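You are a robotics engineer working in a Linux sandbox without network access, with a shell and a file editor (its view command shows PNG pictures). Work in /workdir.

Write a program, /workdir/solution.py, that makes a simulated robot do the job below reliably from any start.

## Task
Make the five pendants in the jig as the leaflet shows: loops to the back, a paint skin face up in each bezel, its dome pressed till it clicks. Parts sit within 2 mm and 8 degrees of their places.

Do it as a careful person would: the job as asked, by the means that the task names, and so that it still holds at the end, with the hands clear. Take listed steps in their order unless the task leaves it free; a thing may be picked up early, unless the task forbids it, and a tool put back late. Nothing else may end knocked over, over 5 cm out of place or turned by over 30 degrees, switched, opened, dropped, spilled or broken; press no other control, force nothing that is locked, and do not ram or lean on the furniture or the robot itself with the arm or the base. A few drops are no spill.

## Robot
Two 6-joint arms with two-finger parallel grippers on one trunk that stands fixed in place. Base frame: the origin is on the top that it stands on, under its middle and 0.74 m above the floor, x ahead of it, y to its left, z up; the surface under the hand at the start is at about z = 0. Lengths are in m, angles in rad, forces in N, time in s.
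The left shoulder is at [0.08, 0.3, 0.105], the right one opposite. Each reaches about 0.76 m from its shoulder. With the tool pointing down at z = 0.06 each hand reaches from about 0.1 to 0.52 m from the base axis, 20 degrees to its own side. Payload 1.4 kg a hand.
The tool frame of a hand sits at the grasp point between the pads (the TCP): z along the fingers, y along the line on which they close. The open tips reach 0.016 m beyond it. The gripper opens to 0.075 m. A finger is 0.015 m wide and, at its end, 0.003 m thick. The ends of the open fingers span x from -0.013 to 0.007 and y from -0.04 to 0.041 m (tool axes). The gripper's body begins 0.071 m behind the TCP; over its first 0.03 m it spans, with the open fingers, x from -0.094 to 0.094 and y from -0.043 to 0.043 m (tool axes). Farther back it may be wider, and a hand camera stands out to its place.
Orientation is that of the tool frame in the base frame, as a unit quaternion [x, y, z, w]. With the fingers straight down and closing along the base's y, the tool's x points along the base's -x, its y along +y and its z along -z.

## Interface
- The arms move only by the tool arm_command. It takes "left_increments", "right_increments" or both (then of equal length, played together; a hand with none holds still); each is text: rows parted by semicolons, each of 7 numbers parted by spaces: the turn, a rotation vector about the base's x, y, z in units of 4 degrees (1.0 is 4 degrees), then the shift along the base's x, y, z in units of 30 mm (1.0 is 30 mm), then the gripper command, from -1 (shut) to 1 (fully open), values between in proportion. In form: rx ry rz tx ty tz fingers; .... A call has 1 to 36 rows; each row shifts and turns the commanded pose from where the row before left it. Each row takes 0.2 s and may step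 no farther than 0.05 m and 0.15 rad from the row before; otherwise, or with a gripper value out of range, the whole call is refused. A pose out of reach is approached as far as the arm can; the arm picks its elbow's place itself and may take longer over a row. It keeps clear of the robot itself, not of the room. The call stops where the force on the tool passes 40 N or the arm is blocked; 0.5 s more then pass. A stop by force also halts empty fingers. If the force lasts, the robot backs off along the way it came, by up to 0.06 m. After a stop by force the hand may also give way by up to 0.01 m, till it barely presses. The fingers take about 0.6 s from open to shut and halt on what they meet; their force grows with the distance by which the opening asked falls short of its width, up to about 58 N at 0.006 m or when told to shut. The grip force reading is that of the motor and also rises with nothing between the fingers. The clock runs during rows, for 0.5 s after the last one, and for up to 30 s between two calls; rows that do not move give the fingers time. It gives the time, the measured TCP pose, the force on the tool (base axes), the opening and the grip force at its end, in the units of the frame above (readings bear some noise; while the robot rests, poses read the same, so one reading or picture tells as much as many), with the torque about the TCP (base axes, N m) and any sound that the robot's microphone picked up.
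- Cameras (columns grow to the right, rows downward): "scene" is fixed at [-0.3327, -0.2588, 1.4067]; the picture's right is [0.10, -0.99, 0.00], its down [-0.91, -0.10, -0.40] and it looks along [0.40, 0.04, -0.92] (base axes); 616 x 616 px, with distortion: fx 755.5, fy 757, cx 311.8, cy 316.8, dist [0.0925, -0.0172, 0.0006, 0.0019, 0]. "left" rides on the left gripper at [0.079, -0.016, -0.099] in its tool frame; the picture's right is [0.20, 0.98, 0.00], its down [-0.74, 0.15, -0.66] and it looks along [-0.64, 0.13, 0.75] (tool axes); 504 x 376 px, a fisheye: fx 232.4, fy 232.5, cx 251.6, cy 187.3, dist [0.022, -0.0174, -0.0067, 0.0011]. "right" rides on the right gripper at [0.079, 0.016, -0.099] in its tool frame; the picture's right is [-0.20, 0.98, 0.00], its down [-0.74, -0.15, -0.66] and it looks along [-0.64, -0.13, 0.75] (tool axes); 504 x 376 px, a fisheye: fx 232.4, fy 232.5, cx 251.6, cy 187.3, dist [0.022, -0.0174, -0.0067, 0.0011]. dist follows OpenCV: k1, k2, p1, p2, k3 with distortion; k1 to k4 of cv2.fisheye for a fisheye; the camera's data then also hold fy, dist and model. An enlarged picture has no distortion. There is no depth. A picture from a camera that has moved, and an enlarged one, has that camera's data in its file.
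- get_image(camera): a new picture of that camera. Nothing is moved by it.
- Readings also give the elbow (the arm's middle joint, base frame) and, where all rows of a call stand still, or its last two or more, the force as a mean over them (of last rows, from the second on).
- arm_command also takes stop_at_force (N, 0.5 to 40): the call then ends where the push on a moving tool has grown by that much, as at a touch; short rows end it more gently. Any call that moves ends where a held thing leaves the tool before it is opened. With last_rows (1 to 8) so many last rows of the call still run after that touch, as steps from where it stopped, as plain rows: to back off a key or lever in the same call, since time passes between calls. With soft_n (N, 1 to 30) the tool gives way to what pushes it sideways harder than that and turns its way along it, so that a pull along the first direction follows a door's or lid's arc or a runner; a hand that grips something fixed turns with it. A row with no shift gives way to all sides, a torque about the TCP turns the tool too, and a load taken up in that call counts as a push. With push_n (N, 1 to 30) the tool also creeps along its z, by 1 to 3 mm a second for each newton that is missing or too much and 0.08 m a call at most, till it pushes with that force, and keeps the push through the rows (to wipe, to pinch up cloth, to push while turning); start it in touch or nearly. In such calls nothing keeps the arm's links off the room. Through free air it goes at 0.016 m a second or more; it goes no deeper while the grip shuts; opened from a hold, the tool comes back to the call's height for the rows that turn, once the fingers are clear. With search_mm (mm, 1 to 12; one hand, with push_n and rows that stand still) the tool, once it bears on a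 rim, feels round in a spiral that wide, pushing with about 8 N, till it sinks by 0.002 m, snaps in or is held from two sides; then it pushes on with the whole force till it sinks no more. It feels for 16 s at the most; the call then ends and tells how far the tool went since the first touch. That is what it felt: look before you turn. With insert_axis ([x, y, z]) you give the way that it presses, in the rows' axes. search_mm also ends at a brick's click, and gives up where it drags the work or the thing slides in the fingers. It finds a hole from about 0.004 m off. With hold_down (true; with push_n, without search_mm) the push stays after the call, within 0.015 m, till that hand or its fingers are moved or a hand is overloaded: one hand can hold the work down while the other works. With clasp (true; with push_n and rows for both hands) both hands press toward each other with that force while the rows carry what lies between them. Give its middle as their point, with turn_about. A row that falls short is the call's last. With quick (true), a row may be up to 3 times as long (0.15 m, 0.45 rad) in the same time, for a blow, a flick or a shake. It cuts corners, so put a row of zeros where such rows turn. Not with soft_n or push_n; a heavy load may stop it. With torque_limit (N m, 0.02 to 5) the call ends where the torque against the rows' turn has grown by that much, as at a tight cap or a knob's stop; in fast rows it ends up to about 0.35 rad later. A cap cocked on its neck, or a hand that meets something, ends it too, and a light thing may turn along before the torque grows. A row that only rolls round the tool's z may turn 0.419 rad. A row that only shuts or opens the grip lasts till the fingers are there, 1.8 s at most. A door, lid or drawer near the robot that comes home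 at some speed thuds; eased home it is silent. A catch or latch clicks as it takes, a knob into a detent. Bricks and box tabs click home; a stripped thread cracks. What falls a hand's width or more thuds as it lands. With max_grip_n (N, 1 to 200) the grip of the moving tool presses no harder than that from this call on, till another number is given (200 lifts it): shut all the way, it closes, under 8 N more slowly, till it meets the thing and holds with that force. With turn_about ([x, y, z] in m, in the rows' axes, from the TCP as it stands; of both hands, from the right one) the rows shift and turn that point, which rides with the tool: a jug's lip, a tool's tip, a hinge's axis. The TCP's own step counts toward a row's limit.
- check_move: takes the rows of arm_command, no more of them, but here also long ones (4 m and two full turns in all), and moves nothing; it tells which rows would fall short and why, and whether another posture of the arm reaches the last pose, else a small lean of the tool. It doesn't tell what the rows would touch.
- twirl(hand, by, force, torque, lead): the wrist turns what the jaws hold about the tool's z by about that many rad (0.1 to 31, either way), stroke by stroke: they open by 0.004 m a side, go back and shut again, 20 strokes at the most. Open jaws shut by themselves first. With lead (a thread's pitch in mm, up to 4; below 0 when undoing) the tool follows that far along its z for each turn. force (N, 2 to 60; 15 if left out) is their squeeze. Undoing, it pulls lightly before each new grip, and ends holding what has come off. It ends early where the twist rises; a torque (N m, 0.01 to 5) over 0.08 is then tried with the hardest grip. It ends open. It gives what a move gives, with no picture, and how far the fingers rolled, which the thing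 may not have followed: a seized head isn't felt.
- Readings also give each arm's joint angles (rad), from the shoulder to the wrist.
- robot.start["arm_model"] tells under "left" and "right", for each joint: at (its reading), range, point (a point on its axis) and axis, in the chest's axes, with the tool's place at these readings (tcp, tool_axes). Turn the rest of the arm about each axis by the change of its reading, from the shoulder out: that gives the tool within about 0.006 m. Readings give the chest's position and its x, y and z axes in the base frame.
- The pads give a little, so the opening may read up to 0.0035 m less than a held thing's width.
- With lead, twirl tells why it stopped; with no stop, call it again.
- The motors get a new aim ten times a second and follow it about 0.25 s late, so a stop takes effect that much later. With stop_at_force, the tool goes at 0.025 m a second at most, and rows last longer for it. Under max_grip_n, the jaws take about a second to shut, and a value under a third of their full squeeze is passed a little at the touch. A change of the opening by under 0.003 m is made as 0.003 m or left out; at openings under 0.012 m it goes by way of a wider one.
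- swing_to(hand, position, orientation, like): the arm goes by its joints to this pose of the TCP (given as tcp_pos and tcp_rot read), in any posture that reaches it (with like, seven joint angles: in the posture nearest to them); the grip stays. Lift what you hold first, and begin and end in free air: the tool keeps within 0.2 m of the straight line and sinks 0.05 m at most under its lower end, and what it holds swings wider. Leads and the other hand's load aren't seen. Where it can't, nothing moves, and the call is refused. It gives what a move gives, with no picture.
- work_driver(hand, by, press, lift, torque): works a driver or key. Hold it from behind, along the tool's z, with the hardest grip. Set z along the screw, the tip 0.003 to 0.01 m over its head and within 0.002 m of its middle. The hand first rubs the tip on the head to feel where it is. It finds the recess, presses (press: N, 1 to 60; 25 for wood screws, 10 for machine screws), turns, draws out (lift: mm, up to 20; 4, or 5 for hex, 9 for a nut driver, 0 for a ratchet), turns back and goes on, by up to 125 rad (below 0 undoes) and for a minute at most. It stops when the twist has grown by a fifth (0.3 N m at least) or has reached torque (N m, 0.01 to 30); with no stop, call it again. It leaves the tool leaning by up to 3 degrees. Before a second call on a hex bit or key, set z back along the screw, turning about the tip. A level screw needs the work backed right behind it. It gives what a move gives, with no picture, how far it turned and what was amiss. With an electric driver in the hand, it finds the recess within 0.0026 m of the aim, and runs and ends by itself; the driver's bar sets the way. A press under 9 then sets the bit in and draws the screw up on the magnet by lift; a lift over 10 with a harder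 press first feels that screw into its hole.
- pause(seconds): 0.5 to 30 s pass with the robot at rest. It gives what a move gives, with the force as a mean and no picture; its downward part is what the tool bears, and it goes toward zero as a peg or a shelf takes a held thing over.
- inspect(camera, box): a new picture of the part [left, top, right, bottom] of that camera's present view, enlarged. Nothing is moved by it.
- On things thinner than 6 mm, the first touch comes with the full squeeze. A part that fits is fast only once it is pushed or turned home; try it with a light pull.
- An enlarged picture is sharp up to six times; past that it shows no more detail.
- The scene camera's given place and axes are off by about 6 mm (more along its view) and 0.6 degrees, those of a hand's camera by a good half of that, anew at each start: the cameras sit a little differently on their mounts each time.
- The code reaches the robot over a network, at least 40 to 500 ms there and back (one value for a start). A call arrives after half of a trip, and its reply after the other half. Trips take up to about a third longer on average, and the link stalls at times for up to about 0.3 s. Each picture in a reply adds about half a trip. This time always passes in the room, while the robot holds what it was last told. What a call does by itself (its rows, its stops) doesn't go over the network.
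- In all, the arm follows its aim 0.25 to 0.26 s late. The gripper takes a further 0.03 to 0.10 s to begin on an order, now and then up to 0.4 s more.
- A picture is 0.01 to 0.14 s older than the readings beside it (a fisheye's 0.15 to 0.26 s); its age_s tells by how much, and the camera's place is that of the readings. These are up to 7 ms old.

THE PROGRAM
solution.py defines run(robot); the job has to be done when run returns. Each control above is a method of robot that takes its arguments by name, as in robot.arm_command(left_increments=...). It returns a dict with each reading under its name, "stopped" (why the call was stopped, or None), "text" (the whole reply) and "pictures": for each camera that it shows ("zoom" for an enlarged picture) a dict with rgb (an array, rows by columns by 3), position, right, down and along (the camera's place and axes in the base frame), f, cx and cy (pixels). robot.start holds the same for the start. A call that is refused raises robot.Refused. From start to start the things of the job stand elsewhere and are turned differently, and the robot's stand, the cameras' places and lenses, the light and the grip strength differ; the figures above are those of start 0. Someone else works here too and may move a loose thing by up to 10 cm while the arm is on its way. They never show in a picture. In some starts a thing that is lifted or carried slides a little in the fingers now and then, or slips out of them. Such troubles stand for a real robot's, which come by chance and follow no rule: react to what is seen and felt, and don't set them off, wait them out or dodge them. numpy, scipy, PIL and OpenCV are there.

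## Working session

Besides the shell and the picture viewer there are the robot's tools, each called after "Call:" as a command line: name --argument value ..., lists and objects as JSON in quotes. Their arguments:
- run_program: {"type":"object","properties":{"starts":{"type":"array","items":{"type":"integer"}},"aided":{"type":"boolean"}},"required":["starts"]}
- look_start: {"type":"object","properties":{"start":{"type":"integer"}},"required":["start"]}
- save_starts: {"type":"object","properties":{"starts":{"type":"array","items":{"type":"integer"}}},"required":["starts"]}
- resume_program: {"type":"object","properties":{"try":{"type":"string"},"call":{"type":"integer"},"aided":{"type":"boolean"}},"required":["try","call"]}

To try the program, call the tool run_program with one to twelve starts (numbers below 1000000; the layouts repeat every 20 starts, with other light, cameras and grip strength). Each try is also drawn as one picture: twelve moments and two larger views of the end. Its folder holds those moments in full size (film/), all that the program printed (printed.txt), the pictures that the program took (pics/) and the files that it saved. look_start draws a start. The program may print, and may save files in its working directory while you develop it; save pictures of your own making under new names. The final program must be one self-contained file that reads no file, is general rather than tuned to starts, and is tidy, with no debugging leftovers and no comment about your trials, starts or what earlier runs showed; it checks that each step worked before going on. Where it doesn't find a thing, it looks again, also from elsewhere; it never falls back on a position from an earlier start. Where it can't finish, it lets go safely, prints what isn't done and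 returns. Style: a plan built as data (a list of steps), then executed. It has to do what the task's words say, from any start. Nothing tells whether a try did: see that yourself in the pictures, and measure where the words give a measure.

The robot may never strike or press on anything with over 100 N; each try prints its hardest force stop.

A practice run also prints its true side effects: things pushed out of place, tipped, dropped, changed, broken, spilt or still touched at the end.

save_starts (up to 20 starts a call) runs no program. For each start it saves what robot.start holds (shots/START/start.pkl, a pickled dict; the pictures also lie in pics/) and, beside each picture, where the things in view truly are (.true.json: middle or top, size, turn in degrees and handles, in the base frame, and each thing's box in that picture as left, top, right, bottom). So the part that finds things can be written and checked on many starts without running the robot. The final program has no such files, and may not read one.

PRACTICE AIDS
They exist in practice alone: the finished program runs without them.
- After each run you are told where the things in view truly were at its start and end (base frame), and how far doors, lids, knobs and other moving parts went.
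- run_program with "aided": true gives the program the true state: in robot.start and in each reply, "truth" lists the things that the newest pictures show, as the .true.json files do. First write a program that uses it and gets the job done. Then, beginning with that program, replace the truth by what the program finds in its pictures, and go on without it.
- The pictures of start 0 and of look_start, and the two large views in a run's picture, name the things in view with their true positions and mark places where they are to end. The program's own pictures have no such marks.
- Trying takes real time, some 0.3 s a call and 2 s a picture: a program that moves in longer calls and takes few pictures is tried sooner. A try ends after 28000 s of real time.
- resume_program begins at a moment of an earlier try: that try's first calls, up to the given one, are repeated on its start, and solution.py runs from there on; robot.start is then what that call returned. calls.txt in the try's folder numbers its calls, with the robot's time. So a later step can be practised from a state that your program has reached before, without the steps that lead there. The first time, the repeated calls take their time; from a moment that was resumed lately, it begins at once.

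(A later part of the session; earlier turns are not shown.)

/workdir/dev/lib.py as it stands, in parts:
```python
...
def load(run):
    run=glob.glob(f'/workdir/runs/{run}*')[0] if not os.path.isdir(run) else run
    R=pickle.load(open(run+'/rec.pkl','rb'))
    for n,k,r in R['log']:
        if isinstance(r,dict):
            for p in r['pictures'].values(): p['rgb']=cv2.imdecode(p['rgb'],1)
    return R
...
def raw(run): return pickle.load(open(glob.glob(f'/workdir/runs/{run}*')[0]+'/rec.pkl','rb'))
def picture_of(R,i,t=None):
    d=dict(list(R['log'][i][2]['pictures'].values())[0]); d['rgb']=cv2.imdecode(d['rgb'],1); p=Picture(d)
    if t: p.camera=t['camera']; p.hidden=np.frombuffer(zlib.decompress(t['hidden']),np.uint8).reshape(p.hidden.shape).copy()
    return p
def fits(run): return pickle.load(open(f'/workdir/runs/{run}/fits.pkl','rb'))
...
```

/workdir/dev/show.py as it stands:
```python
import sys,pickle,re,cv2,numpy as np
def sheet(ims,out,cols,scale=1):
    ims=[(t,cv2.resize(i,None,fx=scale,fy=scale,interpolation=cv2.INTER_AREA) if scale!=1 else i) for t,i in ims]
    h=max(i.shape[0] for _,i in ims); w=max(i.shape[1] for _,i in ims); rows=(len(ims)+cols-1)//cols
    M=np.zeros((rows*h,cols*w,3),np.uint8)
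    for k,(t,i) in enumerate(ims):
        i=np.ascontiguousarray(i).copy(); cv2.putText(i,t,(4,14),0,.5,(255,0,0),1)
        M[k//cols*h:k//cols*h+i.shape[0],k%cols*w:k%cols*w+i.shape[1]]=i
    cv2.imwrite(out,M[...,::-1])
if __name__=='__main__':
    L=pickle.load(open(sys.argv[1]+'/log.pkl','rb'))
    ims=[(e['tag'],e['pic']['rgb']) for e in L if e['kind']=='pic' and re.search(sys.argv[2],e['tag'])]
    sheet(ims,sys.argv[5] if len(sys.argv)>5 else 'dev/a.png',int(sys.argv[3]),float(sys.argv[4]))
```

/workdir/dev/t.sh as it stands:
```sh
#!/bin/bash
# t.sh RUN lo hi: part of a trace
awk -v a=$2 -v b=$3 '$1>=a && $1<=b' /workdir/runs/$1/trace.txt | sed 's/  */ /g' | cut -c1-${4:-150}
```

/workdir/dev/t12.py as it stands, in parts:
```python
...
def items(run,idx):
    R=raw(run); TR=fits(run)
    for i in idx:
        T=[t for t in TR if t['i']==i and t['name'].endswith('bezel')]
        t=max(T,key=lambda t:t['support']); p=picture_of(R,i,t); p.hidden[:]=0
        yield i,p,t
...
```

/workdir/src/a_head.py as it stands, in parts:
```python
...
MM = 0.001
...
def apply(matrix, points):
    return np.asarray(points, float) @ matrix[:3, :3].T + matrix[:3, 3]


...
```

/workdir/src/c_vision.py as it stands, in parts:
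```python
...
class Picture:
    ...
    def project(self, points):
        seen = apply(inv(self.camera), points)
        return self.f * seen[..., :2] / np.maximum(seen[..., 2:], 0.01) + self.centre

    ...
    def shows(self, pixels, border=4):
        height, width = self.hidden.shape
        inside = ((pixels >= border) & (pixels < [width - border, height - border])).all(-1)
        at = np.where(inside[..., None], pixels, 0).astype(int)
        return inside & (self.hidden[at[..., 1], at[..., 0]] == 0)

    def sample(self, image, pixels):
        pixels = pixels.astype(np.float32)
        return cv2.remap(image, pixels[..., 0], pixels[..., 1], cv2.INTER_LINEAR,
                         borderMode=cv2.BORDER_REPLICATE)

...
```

Call:
run_program --starts '[45,42,48,51,52,53,54,59,60,63,69,78]'

```text
start 45: the program ran to its end; ended at 915 s after 515 calls; force stops 0; side effects: none; picture: runs/042_start45/film.png
truly, at the start (base frame, m): round bezel middle [0.236, -0.011, 0.02], turned -57.0 degrees; round paint skin middle [0.332, -0.378, 0.016], turned -122.0 degrees; oval bezel middle [0.147, 0.178, 0.02], turned -71.0 degrees; oval paint skin middle [0.24, 0.145, 0.016], turned -70.0 degrees; round bezel middle [0.303, 0.02, 0.02], turned -61.0 degrees; round paint skin middle [0.21, 0.208, 0.016], turned -65.0 degrees; square bezel middle [0.206, 0.052, 0.02], turned -58.0 degrees; square paint skin middle [0.306, -0.443, 0.016], turned -107.0 degrees; square bezel middle [0.177, 0.114, 0.02], turned -77.0 degrees; square paint skin middle [0.27, 0.081, 0.016], turned -55.0 degrees; round glass dome middle [0.237, -0.415, 0.021], turned -120.0 degrees; oval glass dome middle [0.28, -0.508, 0.021], turned -116.0 degrees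; round glass dome middle [0.185, -0.545, 0.021], turned -112.0 degrees; square glass dome middle [0.263, -0.35, 0.021], turned -108.0 degrees; square glass dome middle [0.211, -0.48, 0.021], turned -104.0 degrees; dome board middle [0.258, -0.461, 0.008], turned -112.0 degrees
truly, at the end (base frame, m): round bezel middle [0.235, -0.116, 0.021], turned -91.0 degrees; round paint skin middle [0.23, -0.116, 0.019], turned -124.0 degrees; oval bezel middle [0.235, -0.18, 0.021], turned -90.0 degrees; oval paint skin middle [0.231, -0.18, 0.019], turned -89.0 degrees; round bezel middle [0.235, -0.244, 0.021], turned -91.0 degrees; round paint skin middle [0.23, -0.244, 0.019], turned -64.0 degrees; square bezel middle [0.297, -0.146, 0.021], turned -91.0 degrees; square paint skin middle [0.292, -0.146, 0.019], turned -91.0 degrees; square bezel middle [0.297, -0.214, 0.021], turned -90.0 degrees; square paint skin middle [0.292, -0.214, 0.019], turned -90.0 degrees; round glass dome middle [0.23, -0.116, 0.027], turned -121.0 degrees; oval glass dome middle [0.231, -0.18, 0.027], turned -90.0 degrees; round glass dome middle [0.23, -0.244, 0.027], turned -113.0 degrees; square glass dome middle [0.293, -0.146, 0.027], turned -91.0 degrees; square glass dome middle [0.293, -0.214, 0.027], turned -90.0 degrees; dome board middle [0.258, -0.461, 0.008], turned -112.0 degrees

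start 42: the program ran to its end; ended at 948 s after 486 calls; force stops 0; side effects: none; picture: runs/042_start42/film.png
truly, at the start (base frame, m): round bezel middle [0.167, 0.409, 0.02], turned -63.0 degrees; round paint skin middle [0.234, 0.047, 0.016], turned -112.0 degrees; oval bezel middle [0.098, 0.606, 0.02], turned -77.0 degrees; oval paint skin middle [0.187, 0.564, 0.016], turned -76.0 degrees; round bezel middle [0.237, 0.433, 0.02], turned -67.0 degrees; round paint skin middle [0.164, 0.63, 0.016], turned -71.0 degrees; square bezel middle [0.144, 0.475, 0.02], turned -64.0 degrees; square paint skin middle [0.219, -0.022, 0.016], turned -97.0 degrees; square bezel middle [0.121, 0.54, 0.02], turned -83.0 degrees; square paint skin middle [0.21, 0.498, 0.016], turned -61.0 degrees; round glass dome middle [0.147, -0.006, 0.021], turned -110.0 degrees; oval glass dome middle [0.204, -0.09, 0.021], turned -106.0 degrees; round glass dome middle [0.117, -0.143, 0.021], turned -102.0 degrees; square glass dome middle [0.162, 0.063, 0.021], turned -98.0 degrees; square glass dome middle [0.132, -0.074, 0.021], turned -94.0 degrees; leaflet middle [0.515, 0.315, 0.133], turned -96.0 degrees
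truly, at the end (base frame, m): round bezel middle [0.235, 0.284, 0.021], turned -89.0 degrees; round paint skin middle [0.231, 0.284, 0.019], turned -112.0 degrees; oval bezel middle [0.235, 0.22, 0.021], turned -87.0 degrees; oval paint skin middle [0.231, 0.22, 0.019], turned -89.0 degrees; round bezel middle [0.235, 0.156, 0.021], turned -90.0 degrees; round paint skin middle [0.231, 0.156, 0.019], turned -70.0 degrees; square bezel middle [0.297, 0.254, 0.021], turned -91.0 degrees; square paint skin middle [0.292, 0.254, 0.019], turned -90.0 degrees; square bezel middle [0.297, 0.186, 0.021], turned -89.0 degrees; square paint skin middle [0.293, 0.185, 0.019], turned -88.0 degrees; round glass dome middle [0.231, 0.156, 0.027], turned -110.0 degrees; oval glass dome middle [0.231, 0.22, 0.027], turned -88.0 degrees; round glass dome middle [0.231, 0.284, 0.027], turned -11.0 degrees; square glass dome middle [0.292, 0.254, 0.027], turned -90.0 degrees; square glass dome middle [0.293, 0.186, 0.027], turned -89.0 degrees; leaflet middle [0.515, 0.315, 0.133], turned -96.0 degrees
To seat the gold round bezel: the left arm was halted: stopped in row 10 (left hand): the held thing

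start 48: the program ran to its end; ended at 972 s after 485 calls; force stops 0; side effects: none; picture: runs/042_start48/film.png
truly, at the start (base frame, m): round bezel middle [0.23, -0.087, 0.02], turned -72.0 degrees; round paint skin middle [0.211, -0.463, 0.016], turned -113.0 degrees; oval bezel middle [0.195, 0.119, 0.02], turned -86.0 degrees; oval paint skin middle [0.275, 0.062, 0.016], turned -85.0 degrees; round bezel middle [0.303, -0.075, 0.02], turned -76.0 degrees; round paint skin middle [0.264, 0.131, 0.016], turned -80.0 degrees; square bezel middle [0.218, -0.018, 0.02], turned -73.0 degrees; square paint skin middle [0.195, -0.531, 0.016], turned -98.0 degrees; square bezel middle [0.207, 0.05, 0.02], turned -92.0 degrees; square paint skin middle [0.287, -0.007, 0.016], turned -70.0 degrees; round glass dome middle [0.123, -0.514, 0.021], turned -111.0 degrees; oval glass dome middle [0.179, -0.6, 0.021], turned -107.0 degrees; round glass dome middle [0.091, -0.65, 0.021], turned -103.0 degrees; square glass dome middle [0.139, -0.446, 0.021], turned -99.0 degrees; square glass dome middle [0.107, -0.582, 0.021], turned -95.0 degrees; leaflet middle [0.492, -0.372, 0.133], turned -82.0 degrees
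truly, at the end (base frame, m): round bezel middle [0.235, -0.216, 0.021], turned -91.0 degrees; round paint skin middle [0.23, -0.217, 0.019], turned -113.0 degrees; oval bezel middle [0.234, -0.28, 0.021], turned -90.0 degrees; oval paint skin middle [0.23, -0.28, 0.019], turned -91.0 degrees; round bezel middle [0.235, -0.344, 0.021], turned -89.0 degrees; round paint skin middle [0.231, -0.344, 0.019], turned -50.0 degrees; square bezel middle [0.297, -0.246, 0.021], turned -90.0 degrees; square paint skin middle [0.293, -0.246, 0.019], turned -92.0 degrees; square bezel middle [0.297, -0.314, 0.021], turned -90.0 degrees; square paint skin middle [0.292, -0.314, 0.019], turned -91.0 degrees; round glass dome middle [0.231, -0.344, 0.027], turned -110.0 degrees; oval glass dome middle [0.23, -0.28, 0.027], turned -91.0 degrees; round glass dome middle [0.231, -0.216, 0.027], turned -103.0 degrees; square glass dome middle [0.293, -0.246, 0.027], turned -90.0 degrees; square glass dome middle [0.293, -0.314, 0.027], turned -90.0 degrees; leaflet middle [0.492, -0.372, 0.133], turned -82.0 degrees

start 51: the program ran to its end; ended at 1065 s after 485 calls; force stops 0; side effects: none; picture: runs/042_start51/film.png
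truly, at the start (base frame, m): round bezel middle [0.172, -0.139, 0.02], turned -64.0 degrees; round paint skin middle [0.252, -0.445, 0.016], turned -120.0 degrees; oval bezel middle [0.109, 0.06, 0.02], turned -78.0 degrees; oval paint skin middle [0.197, 0.015, 0.016], turned -77.0 degrees; round bezel middle [0.243, -0.116, 0.02], turned -68.0 degrees; round paint skin middle [0.175, 0.082, 0.016], turned -72.0 degrees; square bezel middle [0.151, -0.072, 0.02], turned -65.0 degrees; square paint skin middle [0.228, -0.511, 0.016], turned -105.0 degrees; square bezel middle [0.13, -0.007, 0.02], turned -84.0 degrees; square paint skin middle [0.218, -0.051, 0.016], turned -62.0 degrees; round glass dome middle [0.159, -0.485, 0.021], turned -118.0 degrees; oval glass dome middle [0.204, -0.576, 0.021], turned -114.0 degrees; round glass dome middle [0.11, -0.616, 0.021], turned -110.0 degrees; square glass dome middle [0.183, -0.419, 0.021], turned -106.0 degrees; square glass dome middle [0.134, -0.55, 0.021], turned -102.0 degrees; dome board middle [0.181, -0.531, 0.008], turned -110.0 degrees
truly, at the end (base frame, m): round bezel middle [0.235, -0.216, 0.021], turned -91.0 degrees; round paint skin middle [0.231, -0.216, 0.019], turned -119.0 degrees; oval bezel middle [0.235, -0.28, 0.021], turned -91.0 degrees; oval paint skin middle [0.231, -0.279, 0.019], turned -92.0 degrees; round bezel middle [0.235, -0.344, 0.021], turned -89.0 degrees; round paint skin middle [0.23, -0.344, 0.019], turned -54.0 degrees; square bezel middle [0.297, -0.246, 0.021], turned -90.0 degrees; square paint skin middle [0.292, -0.246, 0.019], turned -91.0 degrees; square bezel middle [0.297, -0.314, 0.021], turned -90.0 degrees; square paint skin middle [0.292, -0.314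, 0.019], turned -90.0 degrees; round glass dome middle [0.23, -0.344, 0.027], turned -101.0 degrees; oval glass dome middle [0.231, -0.28, 0.027], turned -90.0 degrees; round glass dome middle [0.231, -0.216, 0.027], turned -110.0 degrees; square glass dome middle [0.293, -0.246, 0.027], turned -90.0 degrees; square glass dome middle [0.293, -0.314, 0.027], turned -90.0 degrees; leaflet middle [0.474, -0.368, 0.133], turned -90.0 degrees

start 52: the program ran to its end; ended at 962 s after 543 calls; force stops 0; side effects: none; picture: runs/042_start52/film.png
truly, at the start (base frame, m): round bezel middle [0.175, -0.075, 0.02], turned -80.0 degrees; round paint skin middle [0.22, -0.451, 0.016], turned -71.0 degrees; oval bezel middle [0.167, 0.134, 0.02], turned -94.0 degrees; oval paint skin middle [0.24, 0.067, 0.016], turned -93.0 degrees; round bezel middle [0.249, -0.073, 0.02], turned -84.0 degrees; round paint skin middle [0.237, 0.137, 0.016], turned -88.0 degrees; square bezel middle [0.172, -0.005, 0.02], turned -81.0 degrees; square paint skin middle [0.254, -0.512, 0.016], turned -56.0 degrees; square bezel middle [0.17, 0.063, 0.02], turned -100.0 degrees; square paint skin middle [0.242, -0.003, 0.016], turned -78.0 degrees; round glass dome middle [0.19, -0.548, 0.021], turned -69.0 degrees; oval glass dome middle [0.289, -0.573, 0.021], turned -65.0 degrees; round glass dome middle [0.259, -0.67, 0.021], turned -61.0 degrees; square glass dome middle [0.156, -0.487, 0.021], turned -57.0 degrees; square glass dome middle [0.224, -0.609, 0.021], turned -53.0 degrees; leaflet middle [0.507, -0.183, 0.133], turned -96.0 degrees
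truly, at the end (base frame, m): round bezel middle [0.234, -0.216, 0.021], turned -90.0 degrees; round paint skin middle [0.23, -0.216, 0.019], turned -72.0 degrees; oval bezel middle [0.235, -0.28, 0.021], turned -90.0 degrees; oval paint skin middle [0.231, -0.28, 0.019], turned -92.0 degrees; round bezel middle [0.235, -0.344, 0.021], turned -89.0 degrees; round paint skin middle [0.23, -0.344, 0.019], turned -45.0 degrees; square bezel middle [0.297, -0.246, 0.021], turned -90.0 degrees; square paint skin middle [0.293, -0.246, 0.019], turned -91.0 degrees; square bezel middle [0.297, -0.314, 0.021], turned -90.0 degrees; square paint skin middle [0.293, -0.314, 0.019], turned -90.0 degrees; round glass dome middle [0.231, -0.344, 0.027], turned -69.0 degrees; oval glass dome middle [0.231, -0.28, 0.027], turned -90.0 degrees; round glass dome middle [0.23, -0.216, 0.027], turned -16.0 degrees; square glass dome middle [0.293, -0.246, 0.027], turned -91.0 degrees; square glass dome middle [0.293, -0.314, 0.027], turned -90.0 degrees; leaflet middle [0.507, -0.183, 0.133], turned -96.0 degrees

start 53: the program ran to its end; ended at 815 s after 456 calls; force stops 0; side effects: none; picture: runs/042_start53/film.png
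truly, at the start (base frame, m): round bezel middle [0.212, -0.109, 0.02], turned -81.0 degrees; round paint skin middle [0.28, -0.468, 0.016], turned -118.0 degrees; oval bezel middle [0.21, 0.1, 0.02], turned -95.0 degrees; oval paint skin middle [0.281, 0.031, 0.016], turned -94.0 degrees; round bezel middle [0.286, -0.108, 0.02], turned -85.0 degrees; round paint skin middle [0.28, 0.101, 0.016], turned -89.0 degrees; square bezel middle [0.211, -0.039, 0.02], turned -82.0 degrees; square paint skin middle [0.259, -0.534, 0.016], turned -103.0 degrees; square bezel middle [0.211, 0.03, 0.02], turned -101.0 degrees; square paint skin middle [0.281, -0.039, 0.016], turned -79.0 degrees; round glass dome middle [0.188, -0.512, 0.021], turned -116.0 degrees; oval glass dome middle [0.237, -0.601, 0.021], turned -112.0 degrees; round glass dome middle [0.146, -0.645, 0.021], turned -108.0 degrees; square glass dome middle [0.21, -0.445, 0.021], turned -104.0 degrees; square glass dome middle [0.167, -0.578, 0.021], turned -100.0 degrees; leaflet middle [0.486, -0.341, 0.133], turned -96.0 degrees
truly, at the end (base frame, m): round bezel middle [0.235, -0.217, 0.021], turned -91.0 degrees; round paint skin middle [0.231, -0.217, 0.019], turned -116.0 degrees; oval bezel middle [0.235, -0.28, 0.021], turned -91.0 degrees; oval paint skin middle [0.23, -0.28, 0.019], turned -90.0 degrees; round bezel middle [0.235, -0.344, 0.021], turned -90.0 degrees; round paint skin middle [0.231, -0.343, 0.019], turned -176.0 degrees; square bezel middle [0.297, -0.246, 0.021], turned -91.0 degrees; square paint skin middle [0.293, -0.247, 0.019], turned -92.0 degrees; square bezel middle [0.297, -0.314, 0.021], turned -90.0 degrees; square paint skin middle [0.292, -0.314, 0.019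], turned -90.0 degrees; round glass dome middle [0.231, -0.344, 0.027], turned -114.0 degrees; oval glass dome middle [0.23, -0.28, 0.027], turned -91.0 degrees; round glass dome middle [0.231, -0.216, 0.027], turned -107.0 degrees; square glass dome middle [0.293, -0.314, 0.027], turned -89.0 degrees; square glass dome middle [0.293, -0.246, 0.027], turned -91.0 degrees; leaflet middle [0.486, -0.341, 0.133], turned -96.0 degrees
To seat the silver square bezel: the right arm was halted: stopped in row 4 (right hand): the held t

start 54: the program ran to its end; ended at 1078 s after 526 calls; force stops 0; side effects: none; picture: runs/042_start54/film.png
truly, at the start (base frame, m): round bezel middle [0.136, -0.075, 0.02], turned -87.0 degrees; round paint skin middle [0.306, -0.462, 0.016], turned -107.0 degrees; oval bezel middle [0.153, 0.133, 0.02], turned -101.0 degrees; oval paint skin middle [0.217, 0.058, 0.016], turned -100.0 degrees; round bezel middle [0.21, -0.081, 0.02], turned -91.0 degrees; round paint skin middle [0.222, 0.128, 0.016], turned -95.0 degrees; square bezel middle [0.141, -0.005, 0.02], turned -88.0 degrees; square paint skin middle [0.297, -0.531, 0.016], turned -92.0 degrees; square bezel middle [0.147, 0.063, 0.02], turned -107.0 degrees; square paint skin middle [0.211, -0.011, 0.016], turned -85.0 degrees; round glass dome middle [0.224, -0.522, 0.021], turned -105.0 degrees; oval glass dome middle [0.288, -0.6, 0.021], turned -101.0 degrees; round glass dome middle [0.206, -0.661, 0.021], turned -97.0 degrees; square glass dome middle [0.232, -0.452, 0.021], turned -93.0 degrees; square glass dome middle [0.215, -0.591, 0.021], turned -89.0 degrees; leaflet middle [0.507, -0.322, 0.133], turned -93.0 degrees
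truly, at the end (base frame, m): round bezel middle [0.235, -0.216, 0.021], turned -91.0 degrees; round paint skin middle [0.23, -0.216, 0.019], turned -109.0 degrees; oval bezel middle [0.235, -0.281, 0.021], turned -90.0 degrees; oval paint skin middle [0.231, -0.281, 0.019], turned -90.0 degrees; round bezel middle [0.235, -0.344, 0.021], turned -90.0 degrees; round paint skin middle [0.23, -0.344, 0.019], turned -140.0 degrees; square bezel middle [0.297, -0.246, 0.021], turned -90.0 degrees; square paint skin middle [0.293, -0.245, 0.019], turned -90.0 degrees; square bezel middle [0.297, -0.314, 0.021], turned -90.0 degrees; square paint skin middle [0.292, -0.314, 0.019], turned -90.0 degrees; round glass dome middle [0.23, -0.344, 0.027], turned -104.0 degrees; oval glass dome middle [0.231, -0.281, 0.027], turned -89.0 degrees; round glass dome middle [0.23, -0.216, 0.027], turned -98.0 degrees; square glass dome middle [0.293, -0.246, 0.027], turned -91.0 degrees; square glass dome middle [0.293, -0.314, 0.027], turned -90.0 degrees; leaflet middle [0.507, -0.322, 0.133], turned -93.0 degrees

start 59: the program ran to its end; ended at 983 s after 548 calls; force stops 0; side effects: none; picture: runs/042_start59/film.png
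truly, at the start (base frame, m): round bezel middle [0.131, -0.055, 0.02], turned -101.0 degrees; round paint skin middle [0.292, -0.483, 0.016], turned -115.0 degrees; oval bezel middle [0.2, 0.142, 0.02], turned -115.0 degrees; oval paint skin middle [0.243, 0.053, 0.016], turned -114.0 degrees; round bezel middle [0.2, -0.08, 0.02], turned -105.0 degrees; round paint skin middle [0.266, 0.119, 0.016], turned -109.0 degrees; square bezel middle [0.154, 0.011, 0.02], turned -102.0 degrees; square paint skin middle [0.274, -0.55, 0.016], turned -100.0 degrees; square bezel middle [0.176, 0.075, 0.02], turned -121.0 degrees; square paint skin middle [0.22, -0.013, 0.016], turned -99.0 degrees; round glass dome middle [0.202, -0.531, 0.021], turned -113.0 degrees; oval glass dome middle [0.255, -0.618, 0.021], turned -109.0 degrees; round glass dome middle [0.166, -0.666, 0.021], turned -105.0 degrees; square glass dome middle [0.22, -0.464, 0.021], turned -101.0 degrees; square glass dome middle [0.184, -0.599, 0.021], turned -97.0 degrees; leaflet middle [0.516, -0.254, 0.133], turned -99.0 degrees
truly, at the end (base frame, m): round bezel middle [0.235, -0.216, 0.021], turned -90.0 degrees; round paint skin middle [0.231, -0.216, 0.019], turned -112.0 degrees; oval bezel middle [0.235, -0.28, 0.021], turned -89.0 degrees; oval paint skin middle [0.231, -0.28, 0.019], turned -90.0 degrees; round bezel middle [0.235, -0.344, 0.021], turned -90.0 degrees; round paint skin middle [0.231, -0.344, 0.019], turned -153.0 degrees; square bezel middle [0.297, -0.246, 0.021], turned -89.0 degrees; square paint skin middle [0.292, -0.246, 0.019], turned 1.0 degrees; square bezel middle [0.297, -0.314, 0.021], turned -90.0 degrees; square paint skin middle [0.292, -0.314, 0.019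], turned -90.0 degrees; round glass dome middle [0.231, -0.216, 0.027], turned -113.0 degrees; oval glass dome middle [0.231, -0.28, 0.027], turned -88.0 degrees; round glass dome middle [0.231, -0.344, 0.027], turned -105.0 degrees; square glass dome middle [0.293, -0.246, 0.027], turned -89.0 degrees; square glass dome middle [0.293, -0.314, 0.027], turned -91.0 degrees; leaflet middle [0.516, -0.254, 0.133], turned -99.0 degrees
To seat the copper oval bezel: the right hand does not settle where it should.

start 60: the program ran to its end; ended at 1063 s after 520 calls; force stops 0; side effects: none; picture: runs/042_start60/film.png
truly, at the start (base frame, m): round bezel middle [0.184, -0.075, 0.02], turned -101.0 degrees; round paint skin middle [0.204, -0.432, 0.016], turned -93.0 degrees; oval bezel middle [0.253, 0.122, 0.02], turned -115.0 degrees; oval paint skin middle [0.296, 0.034, 0.016], turned -114.0 degrees; round bezel middle [0.254, -0.1, 0.02], turned -105.0 degrees; round paint skin middle [0.319, 0.1, 0.016], turned -109.0 degrees; square bezel middle [0.207, -0.009, 0.02], turned -102.0 degrees; square paint skin middle [0.213, -0.501, 0.016], turned -78.0 degrees; square bezel middle [0.229, 0.056, 0.02], turned -121.0 degrees; square paint skin middle [0.273, -0.032, 0.016], turned -99.0 degrees; round glass dome middle [0.139, -0.51, 0.021], turned -91.0 degrees; oval glass dome middle [0.222, -0.571, 0.021], turned -87.0 degrees; round glass dome middle [0.157, -0.649, 0.021], turned -83.0 degrees; square glass dome middle [0.131, -0.441, 0.021], turned -79.0 degrees; square glass dome middle [0.148, -0.58, 0.021], turned -75.0 degrees; leaflet middle [0.506, -0.311, 0.133], turned -98.0 degrees
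truly, at the end (base frame, m): round bezel middle [0.235, -0.216, 0.021], turned -88.0 degrees; round paint skin middle [0.23, -0.216, 0.019], turned -88.0 degrees; oval bezel middle [0.235, -0.279, 0.021], turned -86.0 degrees; oval paint skin middle [0.23, -0.28, 0.019], turned -86.0 degrees; round bezel middle [0.234, -0.344, 0.021], turned -90.0 degrees; round paint skin middle [0.231, -0.345, 0.019], turned -121.0 degrees; square bezel middle [0.297, -0.246, 0.021], turned -88.0 degrees; square paint skin middle [0.293, -0.246, 0.019], turned -86.0 degrees; square bezel middle [0.297, -0.314, 0.021], turned -90.0 degrees; square paint skin middle [0.292, -0.314, 0.019], turned -88.0 degrees; round glass dome middle [0.23, -0.344, 0.027], turned -90.0 degrees; oval glass dome middle [0.23, -0.28, 0.027], turned -87.0 degrees; round glass dome middle [0.23, -0.216, 0.027], turned -81.0 degrees; square glass dome middle [0.293, -0.314, 0.027], turned -90.0 degrees; square glass dome middle [0.293, -0.246, 0.027], turned -89.0 degrees; leaflet middle [0.506, -0.311, 0.133], turned -98.0 degrees

start 63: the program ran to its end; ended at 947 s after 500 calls; force stops 0; side effects: none; picture: runs/042_start63/film.png
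truly, at the start (base frame, m): round bezel middle [0.185, 0.155, 0.02], turned -85.0 degrees; round paint skin middle [0.274, -0.234, 0.016], turned -103.0 degrees; oval bezel middle [0.194, 0.364, 0.02], turned -99.0 degrees; oval paint skin middle [0.261, 0.291, 0.016], turned -98.0 degrees; round bezel middle [0.259, 0.152, 0.02], turned -89.0 degrees; round paint skin middle [0.264, 0.361, 0.016], turned -93.0 degrees; square bezel middle [0.188, 0.225, 0.02], turned -86.0 degrees; square paint skin middle [0.271, -0.304, 0.016], turned -88.0 degrees; square bezel middle [0.191, 0.294, 0.02], turned -105.0 degrees; square paint skin middle [0.258, 0.222, 0.016], turned -83.0 degrees; round glass dome middle [0.197, -0.301, 0.021], turned -101.0 degrees; oval glass dome middle [0.267, -0.374, 0.021], turned -97.0 degrees; round glass dome middle [0.19, -0.44, 0.021], turned -93.0 degrees; square glass dome middle [0.2, -0.231, 0.021], turned -89.0 degrees; square glass dome middle [0.194, -0.37, 0.021], turned -85.0 degrees; dome board middle [0.232, -0.337, 0.008], turned -93.0 degrees
truly, at the end (base frame, m): round bezel middle [0.234, 0.034, 0.021], turned -90.0 degrees; round paint skin middle [0.23, 0.034, 0.019], turned -103.0 degrees; oval bezel middle [0.235, -0.03, 0.021], turned -91.0 degrees; oval paint skin middle [0.231, -0.03, 0.019], turned -92.0 degrees; round bezel middle [0.235, -0.094, 0.021], turned -92.0 degrees; round paint skin middle [0.231, -0.094, 0.019], turned -153.0 degrees; square bezel middle [0.297, 0.004, 0.021], turned -91.0 degrees; square paint skin middle [0.292, 0.004, 0.019], turned -91.0 degrees; square bezel middle [0.297, -0.064, 0.021], turned -91.0 degrees; square paint skin middle [0.292, -0.064, 0.019], turned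 -91.0 degrees; round glass dome middle [0.23, 0.034, 0.027], turned -70.0 degrees; oval glass dome middle [0.23, -0.03, 0.027], turned -91.0 degrees; round glass dome middle [0.23, -0.094, 0.027], turned -94.0 degrees; square glass dome middle [0.293, 0.004, 0.027], turned -90.0 degrees; square glass dome middle [0.293, -0.064, 0.027], turned 0.0 degrees; dome board middle [0.232, -0.337, 0.008], turned -93.0 degrees

start 69: the program ran to its end; ended at 1076 s after 509 calls; force stops 0; side effects: none; picture: runs/042_start69/film.png
truly, at the start (base frame, m): round bezel middle [0.234, -0.094, 0.02], turned -63.0 degrees; round paint skin middle [0.225, -0.457, 0.016], turned -104.0 degrees; oval bezel middle [0.167, 0.104, 0.02], turned -77.0 degrees; oval paint skin middle [0.255, 0.061, 0.016], turned -76.0 degrees; round bezel middle [0.304, -0.07, 0.02], turned -67.0 degrees; round paint skin middle [0.233, 0.127, 0.016], turned -71.0 degrees; square bezel middle [0.211, -0.028, 0.02], turned -64.0 degrees; square paint skin middle [0.22, -0.527, 0.016], turned -89.0 degrees; square bezel middle [0.189, 0.037, 0.02], turned -83.0 degrees; square paint skin middle [0.278, -0.006, 0.016], turned -61.0 degrees; round glass dome middle [0.146, -0.521, 0.021], turned -102.0 degrees; oval glass dome middle [0.214, -0.596, 0.021], turned -98.0 degrees; round glass dome middle [0.135, -0.661, 0.021], turned -94.0 degrees; square glass dome middle [0.151, -0.451, 0.021], turned -90.0 degrees; square glass dome middle [0.141, -0.591, 0.021], turned -86.0 degrees; leaflet middle [0.5, -0.312, 0.133], turned -96.0 degrees
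truly, at the end (base frame, m): round bezel middle [0.235, -0.216, 0.021], turned -90.0 degrees; round paint skin middle [0.23, -0.217, 0.019], turned -103.0 degrees; oval bezel middle [0.235, -0.28, 0.021], turned -91.0 degrees; oval paint skin middle [0.231, -0.279, 0.019], turned -92.0 degrees; round bezel middle [0.235, -0.344, 0.021], turned -90.0 degrees; round paint skin middle [0.23, -0.344, 0.019], turned -160.0 degrees; square bezel middle [0.297, -0.246, 0.021], turned -90.0 degrees; square paint skin middle [0.292, -0.246, 0.019], turned -91.0 degrees; square bezel middle [0.297, -0.314, 0.021], turned -90.0 degrees; square paint skin middle [0.293, -0.314, 0.019], turned -89.0 degrees; round glass dome middle [0.231, -0.344, 0.027], turned -102.0 degrees; oval glass dome middle [0.231, -0.28, 0.027], turned -90.0 degrees; round glass dome middle [0.231, -0.216, 0.027], turned -97.0 degrees; square glass dome middle [0.293, -0.314, 0.027], turned -90.0 degrees; square glass dome middle [0.293, -0.246, 0.027], turned -90.0 degrees; leaflet middle [0.5, -0.312, 0.133], turned -96.0 degrees
To seat the gold round bezel: the right arm was halted: stopped in row 5 (right hand): the held thin

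start 78: the program ran to its end; ended at 1143 s after 572 calls; force stops 0; side effects: none; picture: runs/042_start78/film.png
truly, at the start (base frame, m): round bezel middle [0.208, 0.183, 0.02], turned -99.0 degrees; round paint skin middle [0.309, -0.263, 0.016], turned -123.0 degrees; oval bezel middle [0.268, 0.383, 0.02], turned -113.0 degrees; oval paint skin middle [0.315, 0.296, 0.016], turned -112.0 degrees; round bezel middle [0.279, 0.161, 0.02], turned -103.0 degrees; round paint skin middle [0.335, 0.363, 0.016], turned -107.0 degrees; square bezel middle [0.228, 0.25, 0.02], turned -100.0 degrees; square paint skin middle [0.282, -0.328, 0.016], turned -108.0 degrees; square bezel middle [0.248, 0.315, 0.02], turned -119.0 degrees; square paint skin middle [0.295, 0.229, 0.016], turned -97.0 degrees; round glass dome middle [0.214, -0.299, 0.021], turned -121.0 degrees; oval glass dome middle [0.255, -0.392, 0.021], turned -117.0 degrees; round glass dome middle [0.16, -0.429, 0.021], turned -113.0 degrees; square glass dome middle [0.241, -0.235, 0.021], turned -109.0 degrees; square glass dome middle [0.187, -0.364, 0.021], turned -105.0 degrees; bezel board middle [0.27, 0.273, 0.008], turned -107.0 degrees
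truly, at the end (base frame, m): round bezel middle [0.234, 0.034, 0.021], turned -91.0 degrees; round paint skin middle [0.23, 0.034, 0.019], turned -123.0 degrees; oval bezel middle [0.234, -0.03, 0.021], turned -91.0 degrees; oval paint skin middle [0.23, -0.03, 0.019], turned -92.0 degrees; round bezel middle [0.234, -0.094, 0.021], turned -90.0 degrees; round paint skin middle [0.231, -0.094, 0.019], turned -167.0 degrees; square bezel middle [0.297, 0.004, 0.021], turned -91.0 degrees; square paint skin middle [0.293, 0.004, 0.019], turned -91.0 degrees; square bezel middle [0.297, -0.064, 0.021], turned -90.0 degrees; square paint skin middle [0.292, -0.064, 0.019], turned -91.0 degrees; round glass dome middle [0.23, 0.034, 0.027], turned -105.0 degrees; oval glass dome middle [0.23, -0.03, 0.027], turned -91.0 degrees; round glass dome middle [0.23, -0.094, 0.027], turned -113.0 degrees; square glass dome middle [0.292, 0.004, 0.027], turned -91.0 degrees; square glass dome middle [0.292, -0.064, 0.027], turned 179.0 degrees; bezel board middle [0.27, 0.273, 0.008], turned -107.0 degrees
To seat the silver round bezel: the left arm was halted: stopped in row 8 (left hand): the held thin
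To seat the gold round bezel: the left arm was halted: stopped in row 4 (left hand): the held thing 
To seat the copper oval bezel: the left arm was halted: stopped in row 4 (left hand): the held thing
```

```bash
cd /workdir; mkdir -p keep/042 && cp src/*.py keep/042/; cd dev; python3 digest.py 042 -q | cut -c1-130 | grep -v "notice_stray" | head -70; for r in ../runs/042_*; do echo -n "$(grep -c 'heard: snap' $r/trace.txt) "; done; ls ../runs/042_start78/film
```

```text
##### 042_start42 lowers 130 relays 0
   27 PRINT To seat the gold round bezel: the left arm was halted: stopped in row 10 (left hand): the held thing left the tool; th
   33 -> False [ 8.9 -7.3 -6.9 | 10.86 12.07 3.02]
##### 042_start45 lowers 129 relays 3
##### 042_start48 lowers 133 relays 0
##### 042_start51 lowers 131 relays 0
##### 042_start52 lowers 141 relays 1
##### 042_start53 lowers 118 relays 0
   70 PRINT To seat the silver square bezel: the right arm was halted: stopped in row 4 (right hand): the held thing left the tool
   71 == look_over [202. -43.]
   74 noticed silver square bezel [200. -46. 15.] -80 0.61 notice_parts
##### 042_start54 lowers 147 relays 1
##### 042_start59 lowers 153 relays 0
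   170 PRINT To seat the copper oval bezel: the right hand does not settle where it should.
   179 within [ -0.1 0.4 -0.1 | 0.17 -2.01 4.30] False (5 misses) pick copper oval bezel 
##### 042_start60 lowers 144 relays 1
   179 within [ 0.2 0.1 0.0 | -0.17 0.93 -0.08] False (5 misses) put copper oval bezel
##### 042_start63 lowers 128 relays 2
   105 choose gold square bezel left turn 0 lean 24 spare 7.0 tips 4.5 cost 2.4 spin 0 POST
   111 choose gold square bezel left turn 0 lean 24 spare 7.0 tips 4.5 cost 2.4 spin 0 POST
##### 042_start69 lowers 139 relays 0
   31 PRINT To seat the gold round bezel: the right arm was halted: stopped in row 5 (right hand): the held thing left the tool; t
   36 -> False [ -7.0 -4.9 -2.3 | 2.62 -3.03 2.41]
   298 locate ro-skin True 0.64/109 x2 [ 0.2 -0.1 -0.0 | -0.68 0.07 1.04] sight tilt 1 z 6.6
##### 042_start78 lowers 146 relays 0
   63 PRINT To seat the silver round bezel: the left arm was halted: stopped in row 8 (left hand): the held thing left the tool; t
   69 locate ro-bezel True 0.83/233 x13 [ -5.3 -7.5 -15.6 | 1.78 3.50 3.25] is_seated tilt 9 z 19.3
   69 -> False [ -5.3 -7.4 -16.1 | 4.38 -4.01 3.25]
   113 PRINT To seat the gold round bezel: the left arm was halted: stopped in row 4 (left hand): the held thing left the tool; th
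   114 == look_over [199. 171.]
   117 noticed gold round bezel [198. 171. 15.] -99 0.74 notice_parts
   212 PRINT To seat the copper oval bezel: the left arm was halted: stopped in row 4 (left hand): the held thing left the tool; t
   213 == look_over [262. 390.]
   216 noticed copper oval bezel [261. 390. 15.] -113 0.79 notice_parts
5 5 5 5 5 5 5 5 5 5 5 5 00_0s.png
01_40s.png
02_83s.png
03_131s.png
04_198s.png
05_281s.png
06_352s.png
07_495s.png
08_685s.png
09_854s.png
10_1006s.png
11_1143s.png
```

View /workdir/runs/042_start78/film.png

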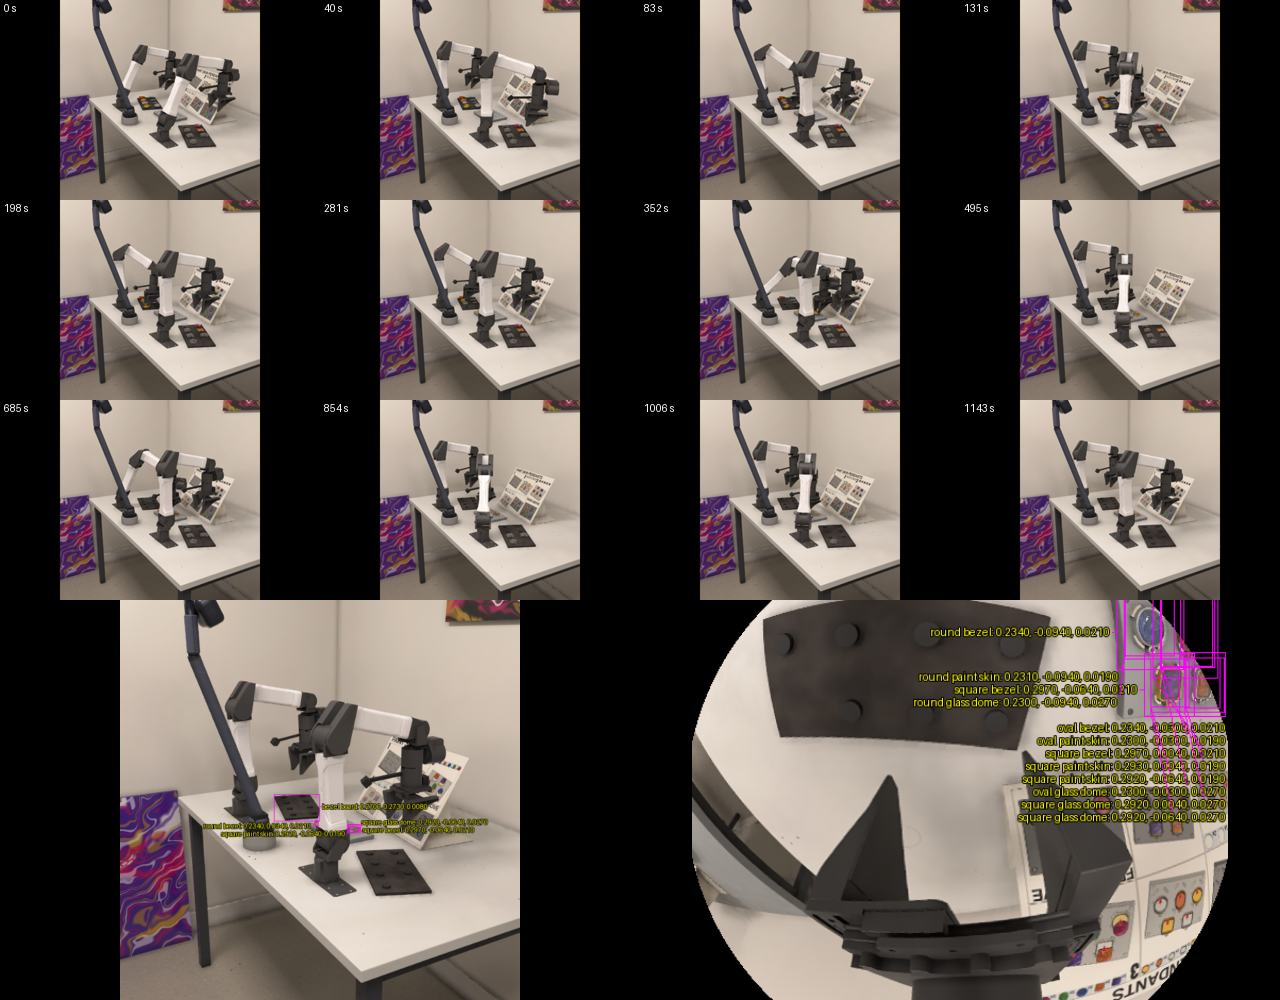

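```bash
cd /workdir/dev; ./t.sh 042_start59 150 186 130
```

```text
150 fit JIG 0.96/158 [ -0.0 -0.1 -0.0 | -0.21 0.05 0.02] view_nest
150 fit sq-bezel 0.85/201 [ -0.0 -0.0 0.0 | 0.01 -0.05 -0.03] follow
150 within [ 0.2 0.2 -0.0 | -0.27 -0.66 -1.39] True
151 play {'max_grip_n': 15} w 49.7 F [-0.2, 0.5, 0.4] z 19.6 
152 == is_seated right gold square bezel 
153 fit JIG 0.95/178 [ -0.1 0.1 0.1 | -0.45 -0.92 0.55] view_nest
153 locate sq-bezel True 0.90/247 x1 [ -0.3 0.0 -0.1 | -0.08 -0.13 -0.33] is_seated tilt 0 z 15.7
153 -> True [ 0.0 0.0 -0.1 | -0.08 -0.13 0.00]
155 choose copper oval bezel right turn 0 lean 8 spare 7.0 tips 4.5 cost 0.8 spin 0 seat
155 == approach copper oval bezel
157 lower r [198.8 134.8 46. ] [ 0.4 -0.7 -0.1 | 1.81 -2.31 -8.63] lag [ -7 10 -21 10 6 -12]
158 fit BOARD 1.00/134 x1 [ -1.2 0.7 -0.8 | 0.13 -1.55 2.07] register
159 locate ov-bezel True 0.93/229 x1 [ 0.3 -0.3 0.8 | -0.31 0.24 -1.85] sight tilt 0 z 13.2
160 == pick copper oval bezel 
161 lower r [199.8 134.8 26.3] [ 0.1 0.1 0.1 | 0.58 0.35 2.79] lag [ -6 13 -21 8 6 -11]
162 locate ov-bezel True 0.92/226 x1 [ 0.1 -0.0 -0.0 | -0.13 -0.02 0.14] sight tilt 1 z 13.3
162 within [ -0.0 0.2 0.1 | 0.71 0.41 2.66] True
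163 lower r [199.8 134.9 17.8] [ -0.1 0.7 0.0 | -0.18 0.18 5.82] lag [ -5 21 -25 9 7 -10]
164 locate ov-bezel True 0.92/226 x1 [ 0.0 0.0 -0.1 | -0.13 -0.26 -0.50] sight tilt 1 z 12.8
164 within [ -0.2 0.7 0.1 | -0.05 0.37 6.34] False
165 lower r [199.6 135.1 17.3] [ 0.1 0.5 -0.0 | -1.05 -1.05 3.32] lag [ -5 25 -25 10 7 -11]
166 locate ov-bezel True 0.90/228 x1 [ 0.0 -0.0 0.1 | -0.03 0.15 -0.13] sight tilt 1 z 12.7
166 within [ 0.0 0.6 -0.2 | -1.01 -1.21 3.43] False
167 lower r [199.8 135.1 17.2] [ -0.2 0.4 0.2 | -0.91 -1.04 2.71] lag [ -6 28 -24 10 8 -11]
168 locate ov-bezel True 0.89/224 x1 [ 0.0 -0.0 -0.1 | 0.03 -0.05 0.14] sight tilt 1 z 12.8
168 within [ -0.2 0.4 0.2 | -0.94 -0.97 2.57] False
169 lower r [199.7 135.1 17.3] [ -0.0 0.3 0.2 | -1.26 0.40 2.13] lag [ -5 27 -19 8 9 -9]
170 locate ov-bezel True 0.90/227 x1 [ -0.1 -0.0 -0.0 | 0.13 -0.11 -0.10] sight tilt 1 z 12.7
170 within [ 0.1 0.3 0.2 | -1.38 0.48 2.24] False
170 PRINT To seat the copper oval bezel: the right hand does not settle where it should.
173 choose copper oval bezel right turn 0 lean 16 spare 7.0 tips 4.5 cost 1.6 spin 0 seat
173 == approach copper oval bezel
174 lower r [199.6 135. 46. ] [ -0.4 0.5 -0.1 | 0.65 -5.17 4.32] lag [-3 8 -5 1 4 -5]
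175 fit BOARD 1.00/136 x1 [ -0.1 0.2 -0.1 | -0.82 -0.38 -0.65] register
176 locate ov-bezel True 0.92/210 x1 [ 0.5 0.3 0.1 | 0.12 0.29 0.28] sight tilt 1 z 13.0
177 == pick copper oval bezel 
178 lower r [199.9 135.5 26.4] [ -0.3 0.3 -0.1 | 0.10 -2.26 4.27] lag [-3 13 -5 -1 7 -6]
179 locate ov-bezel True 0.91/215 x1 [ -0.3 -0.1 0.0 | -0.05 -0.29 0.04] sight tilt 1 z 13.0
179 within [ -0.1 0.4 -0.1 | 0.17 -2.01 4.30] False
180 lower r [199.7 135.7 26.4] [ -0.3 0.3 -0.2 | 1.19 -1.15 1.82] lag [ -3 20 -14 3 9 -8]
181 locate ov-bezel True 0.89/214 x1 [ -0.1 -0.0 -0.0 | 0.19 -0.26 0.04] sight tilt 1 z 13.1
181 within [ -0.1 0.3 -0.2 | 1.01 -0.90 1.85] True
182 lower r [199.4 135.6 17.6] [ -0.2 0.5 0.1 | -0.63 -0.89 3.21] lag [ -2 24 -15 4 11 -8]
183 locate ov-bezel True 0.85/217 x1 [ -0.0 0.0 0.0 | -0.17 -0.00 -0.17] sight tilt 1 z 12.9
183 within [ -0.2 0.5 0.1 | -0.46 -0.93 3.38] False
184 lower r [199.4 135.8 17.4] [ 0.1 0.2 0.0 | -1.26 -1.35 0.42] lag [ -4 24 -13 4 10 -10]
185 locate ov-bezel True 0.88/219 x1 [ -0.0 -0.1 0.1 | -0.15 -0.06 0.09] sight tilt 1 z 13.0
185 within [ 0.1 0.3 -0.1 | -1.10 -1.26 0.36] False
186 lower r [199.4 135.9 17.5] [ -0.2 0.1 0.1 | 0.24 -0.17 -0.94] lag [ -4 25 -16 7 12 -9]
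```

```bash
cd /workdir/dev; cat > ends.py <<'EOF'
"""ends.py RUNPREFIX: the last wide picture of the jig in each try, flattened (back = up)"""
from lib import *
ims=[]
for r in sorted(glob.glob(f'/workdir/runs/{sys.argv[1]}_*')):
    run=os.path.basename(r); R=raw(run); TR=fits(run); T=[t for t in TR if t['name']=='JIG_AND_PLATE' and t['support']>.7]
    last=sorted({t['i'] for t in T})[-5:]; best=None
    for i in last:
        t=max((t for t in T if t['i']==i),key=lambda t:t['support']); p=picture_of(R,i,t)
        xs,ys=np.meshgrid(np.arange(-100,100,.6)*MM,np.arange(70,-70,-.6)*MM); px=p.project(apply(t['pose'],np.dstack([xs,ys,0*xs+.006])))
        sh=p.shows(px).mean()
        if best is None or sh>best[0]: best=(sh,p.sample(p.rgb,px).astype(np.uint8))
    ims.append((run[4:],best[1]))
sheet(ims,'/workdir/dev/a.png',4,1)
EOF
OMP_NUM_THREADS=1 python3 ends.py 042 && echo ok
```

```text
ok
```

View /workdir/dev/a.png

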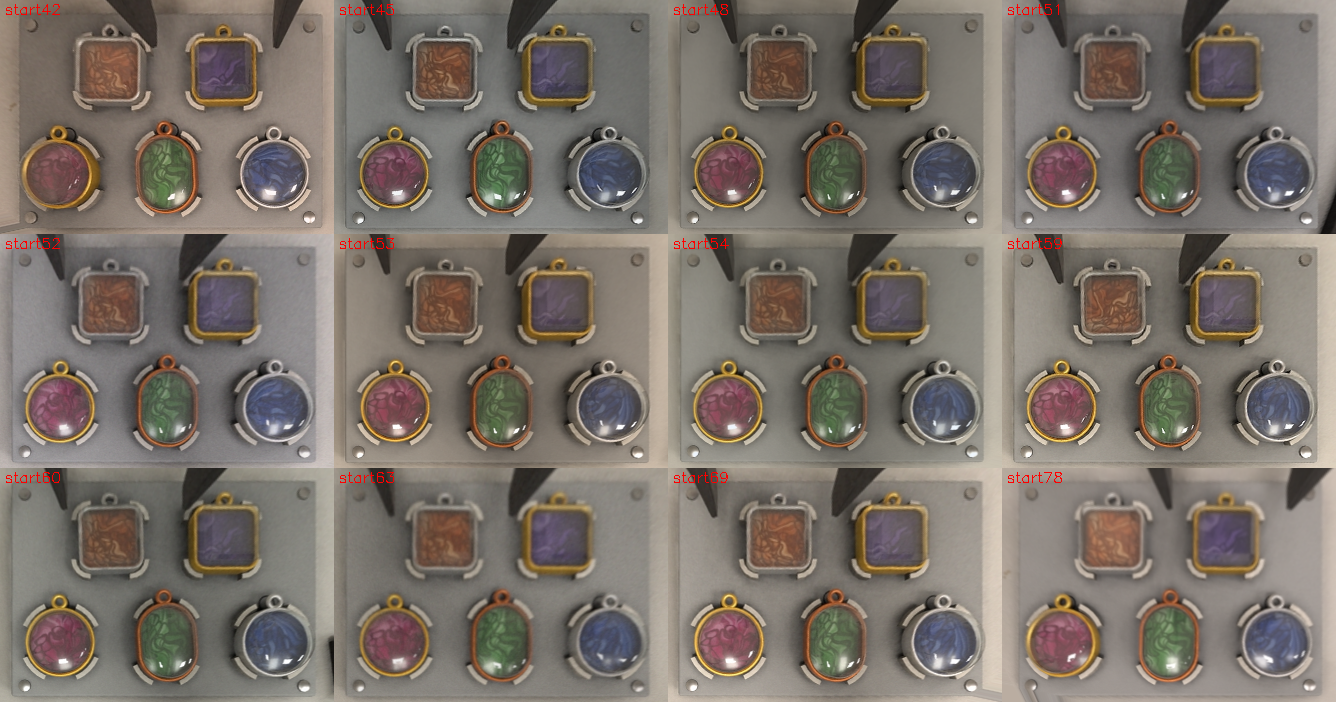

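```bash
cd /workdir; python3 -c "
import json,glob
d=json.load(open('shots/5/pics/000_scene.true.json')); print(d.keys()); print({k for t in d['things'] for k in t})
print({k:v for k,v in d.items() if k!='things'})"; ls start0 start0/pics pics | head -30; ls dev/*.png | head -30
```

```text
dict_keys(['time_s', 'things'])
{'name', 'size', 'centre', 'foot_top_z', 'yaw', 'box', 'tilt'}
{'time_s': 0.0}
pics:

start0:
pics

start0/pics:
000_left.json
000_left.png
000_right.json
000_right.png
000_scene.json
000_scene.png
dev/a.png
dev/b.png
dev/sheet0.png
dev/sheet1.png
dev/sheet2.png
dev/sheet3.png
dev/sheet4.png
```

```bash
cd /workdir/dev; cat > e2.py <<'EOF'
from lib import *
R=raw('041_start57'); ims=[]
for i in (3,):
    while R['log'][i][0]!='inspect': i+=1
    im=picture_of(R,i).rgb.astype(np.uint8); ims.append(('57',cv2.resize(im[0:170,60:440],None,fx=3,fy=3,interpolation=cv2.INTER_CUBIC)))
sheet(ims,'/workdir/dev/a.png',1,1)
import subprocess; print(subprocess.run('ls -S ../runs/00[1-4]*/pics/*zoom*.png | head -20',shell=True,capture_output=True,text=True).stdout)
EOF
OMP_NUM_THREADS=1 python3 e2.py; grep -h "inspect" ../runs/001*/calls.txt | head -12
```

```text
grep: ../runs/001*/calls.txt: No such file or directory
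```

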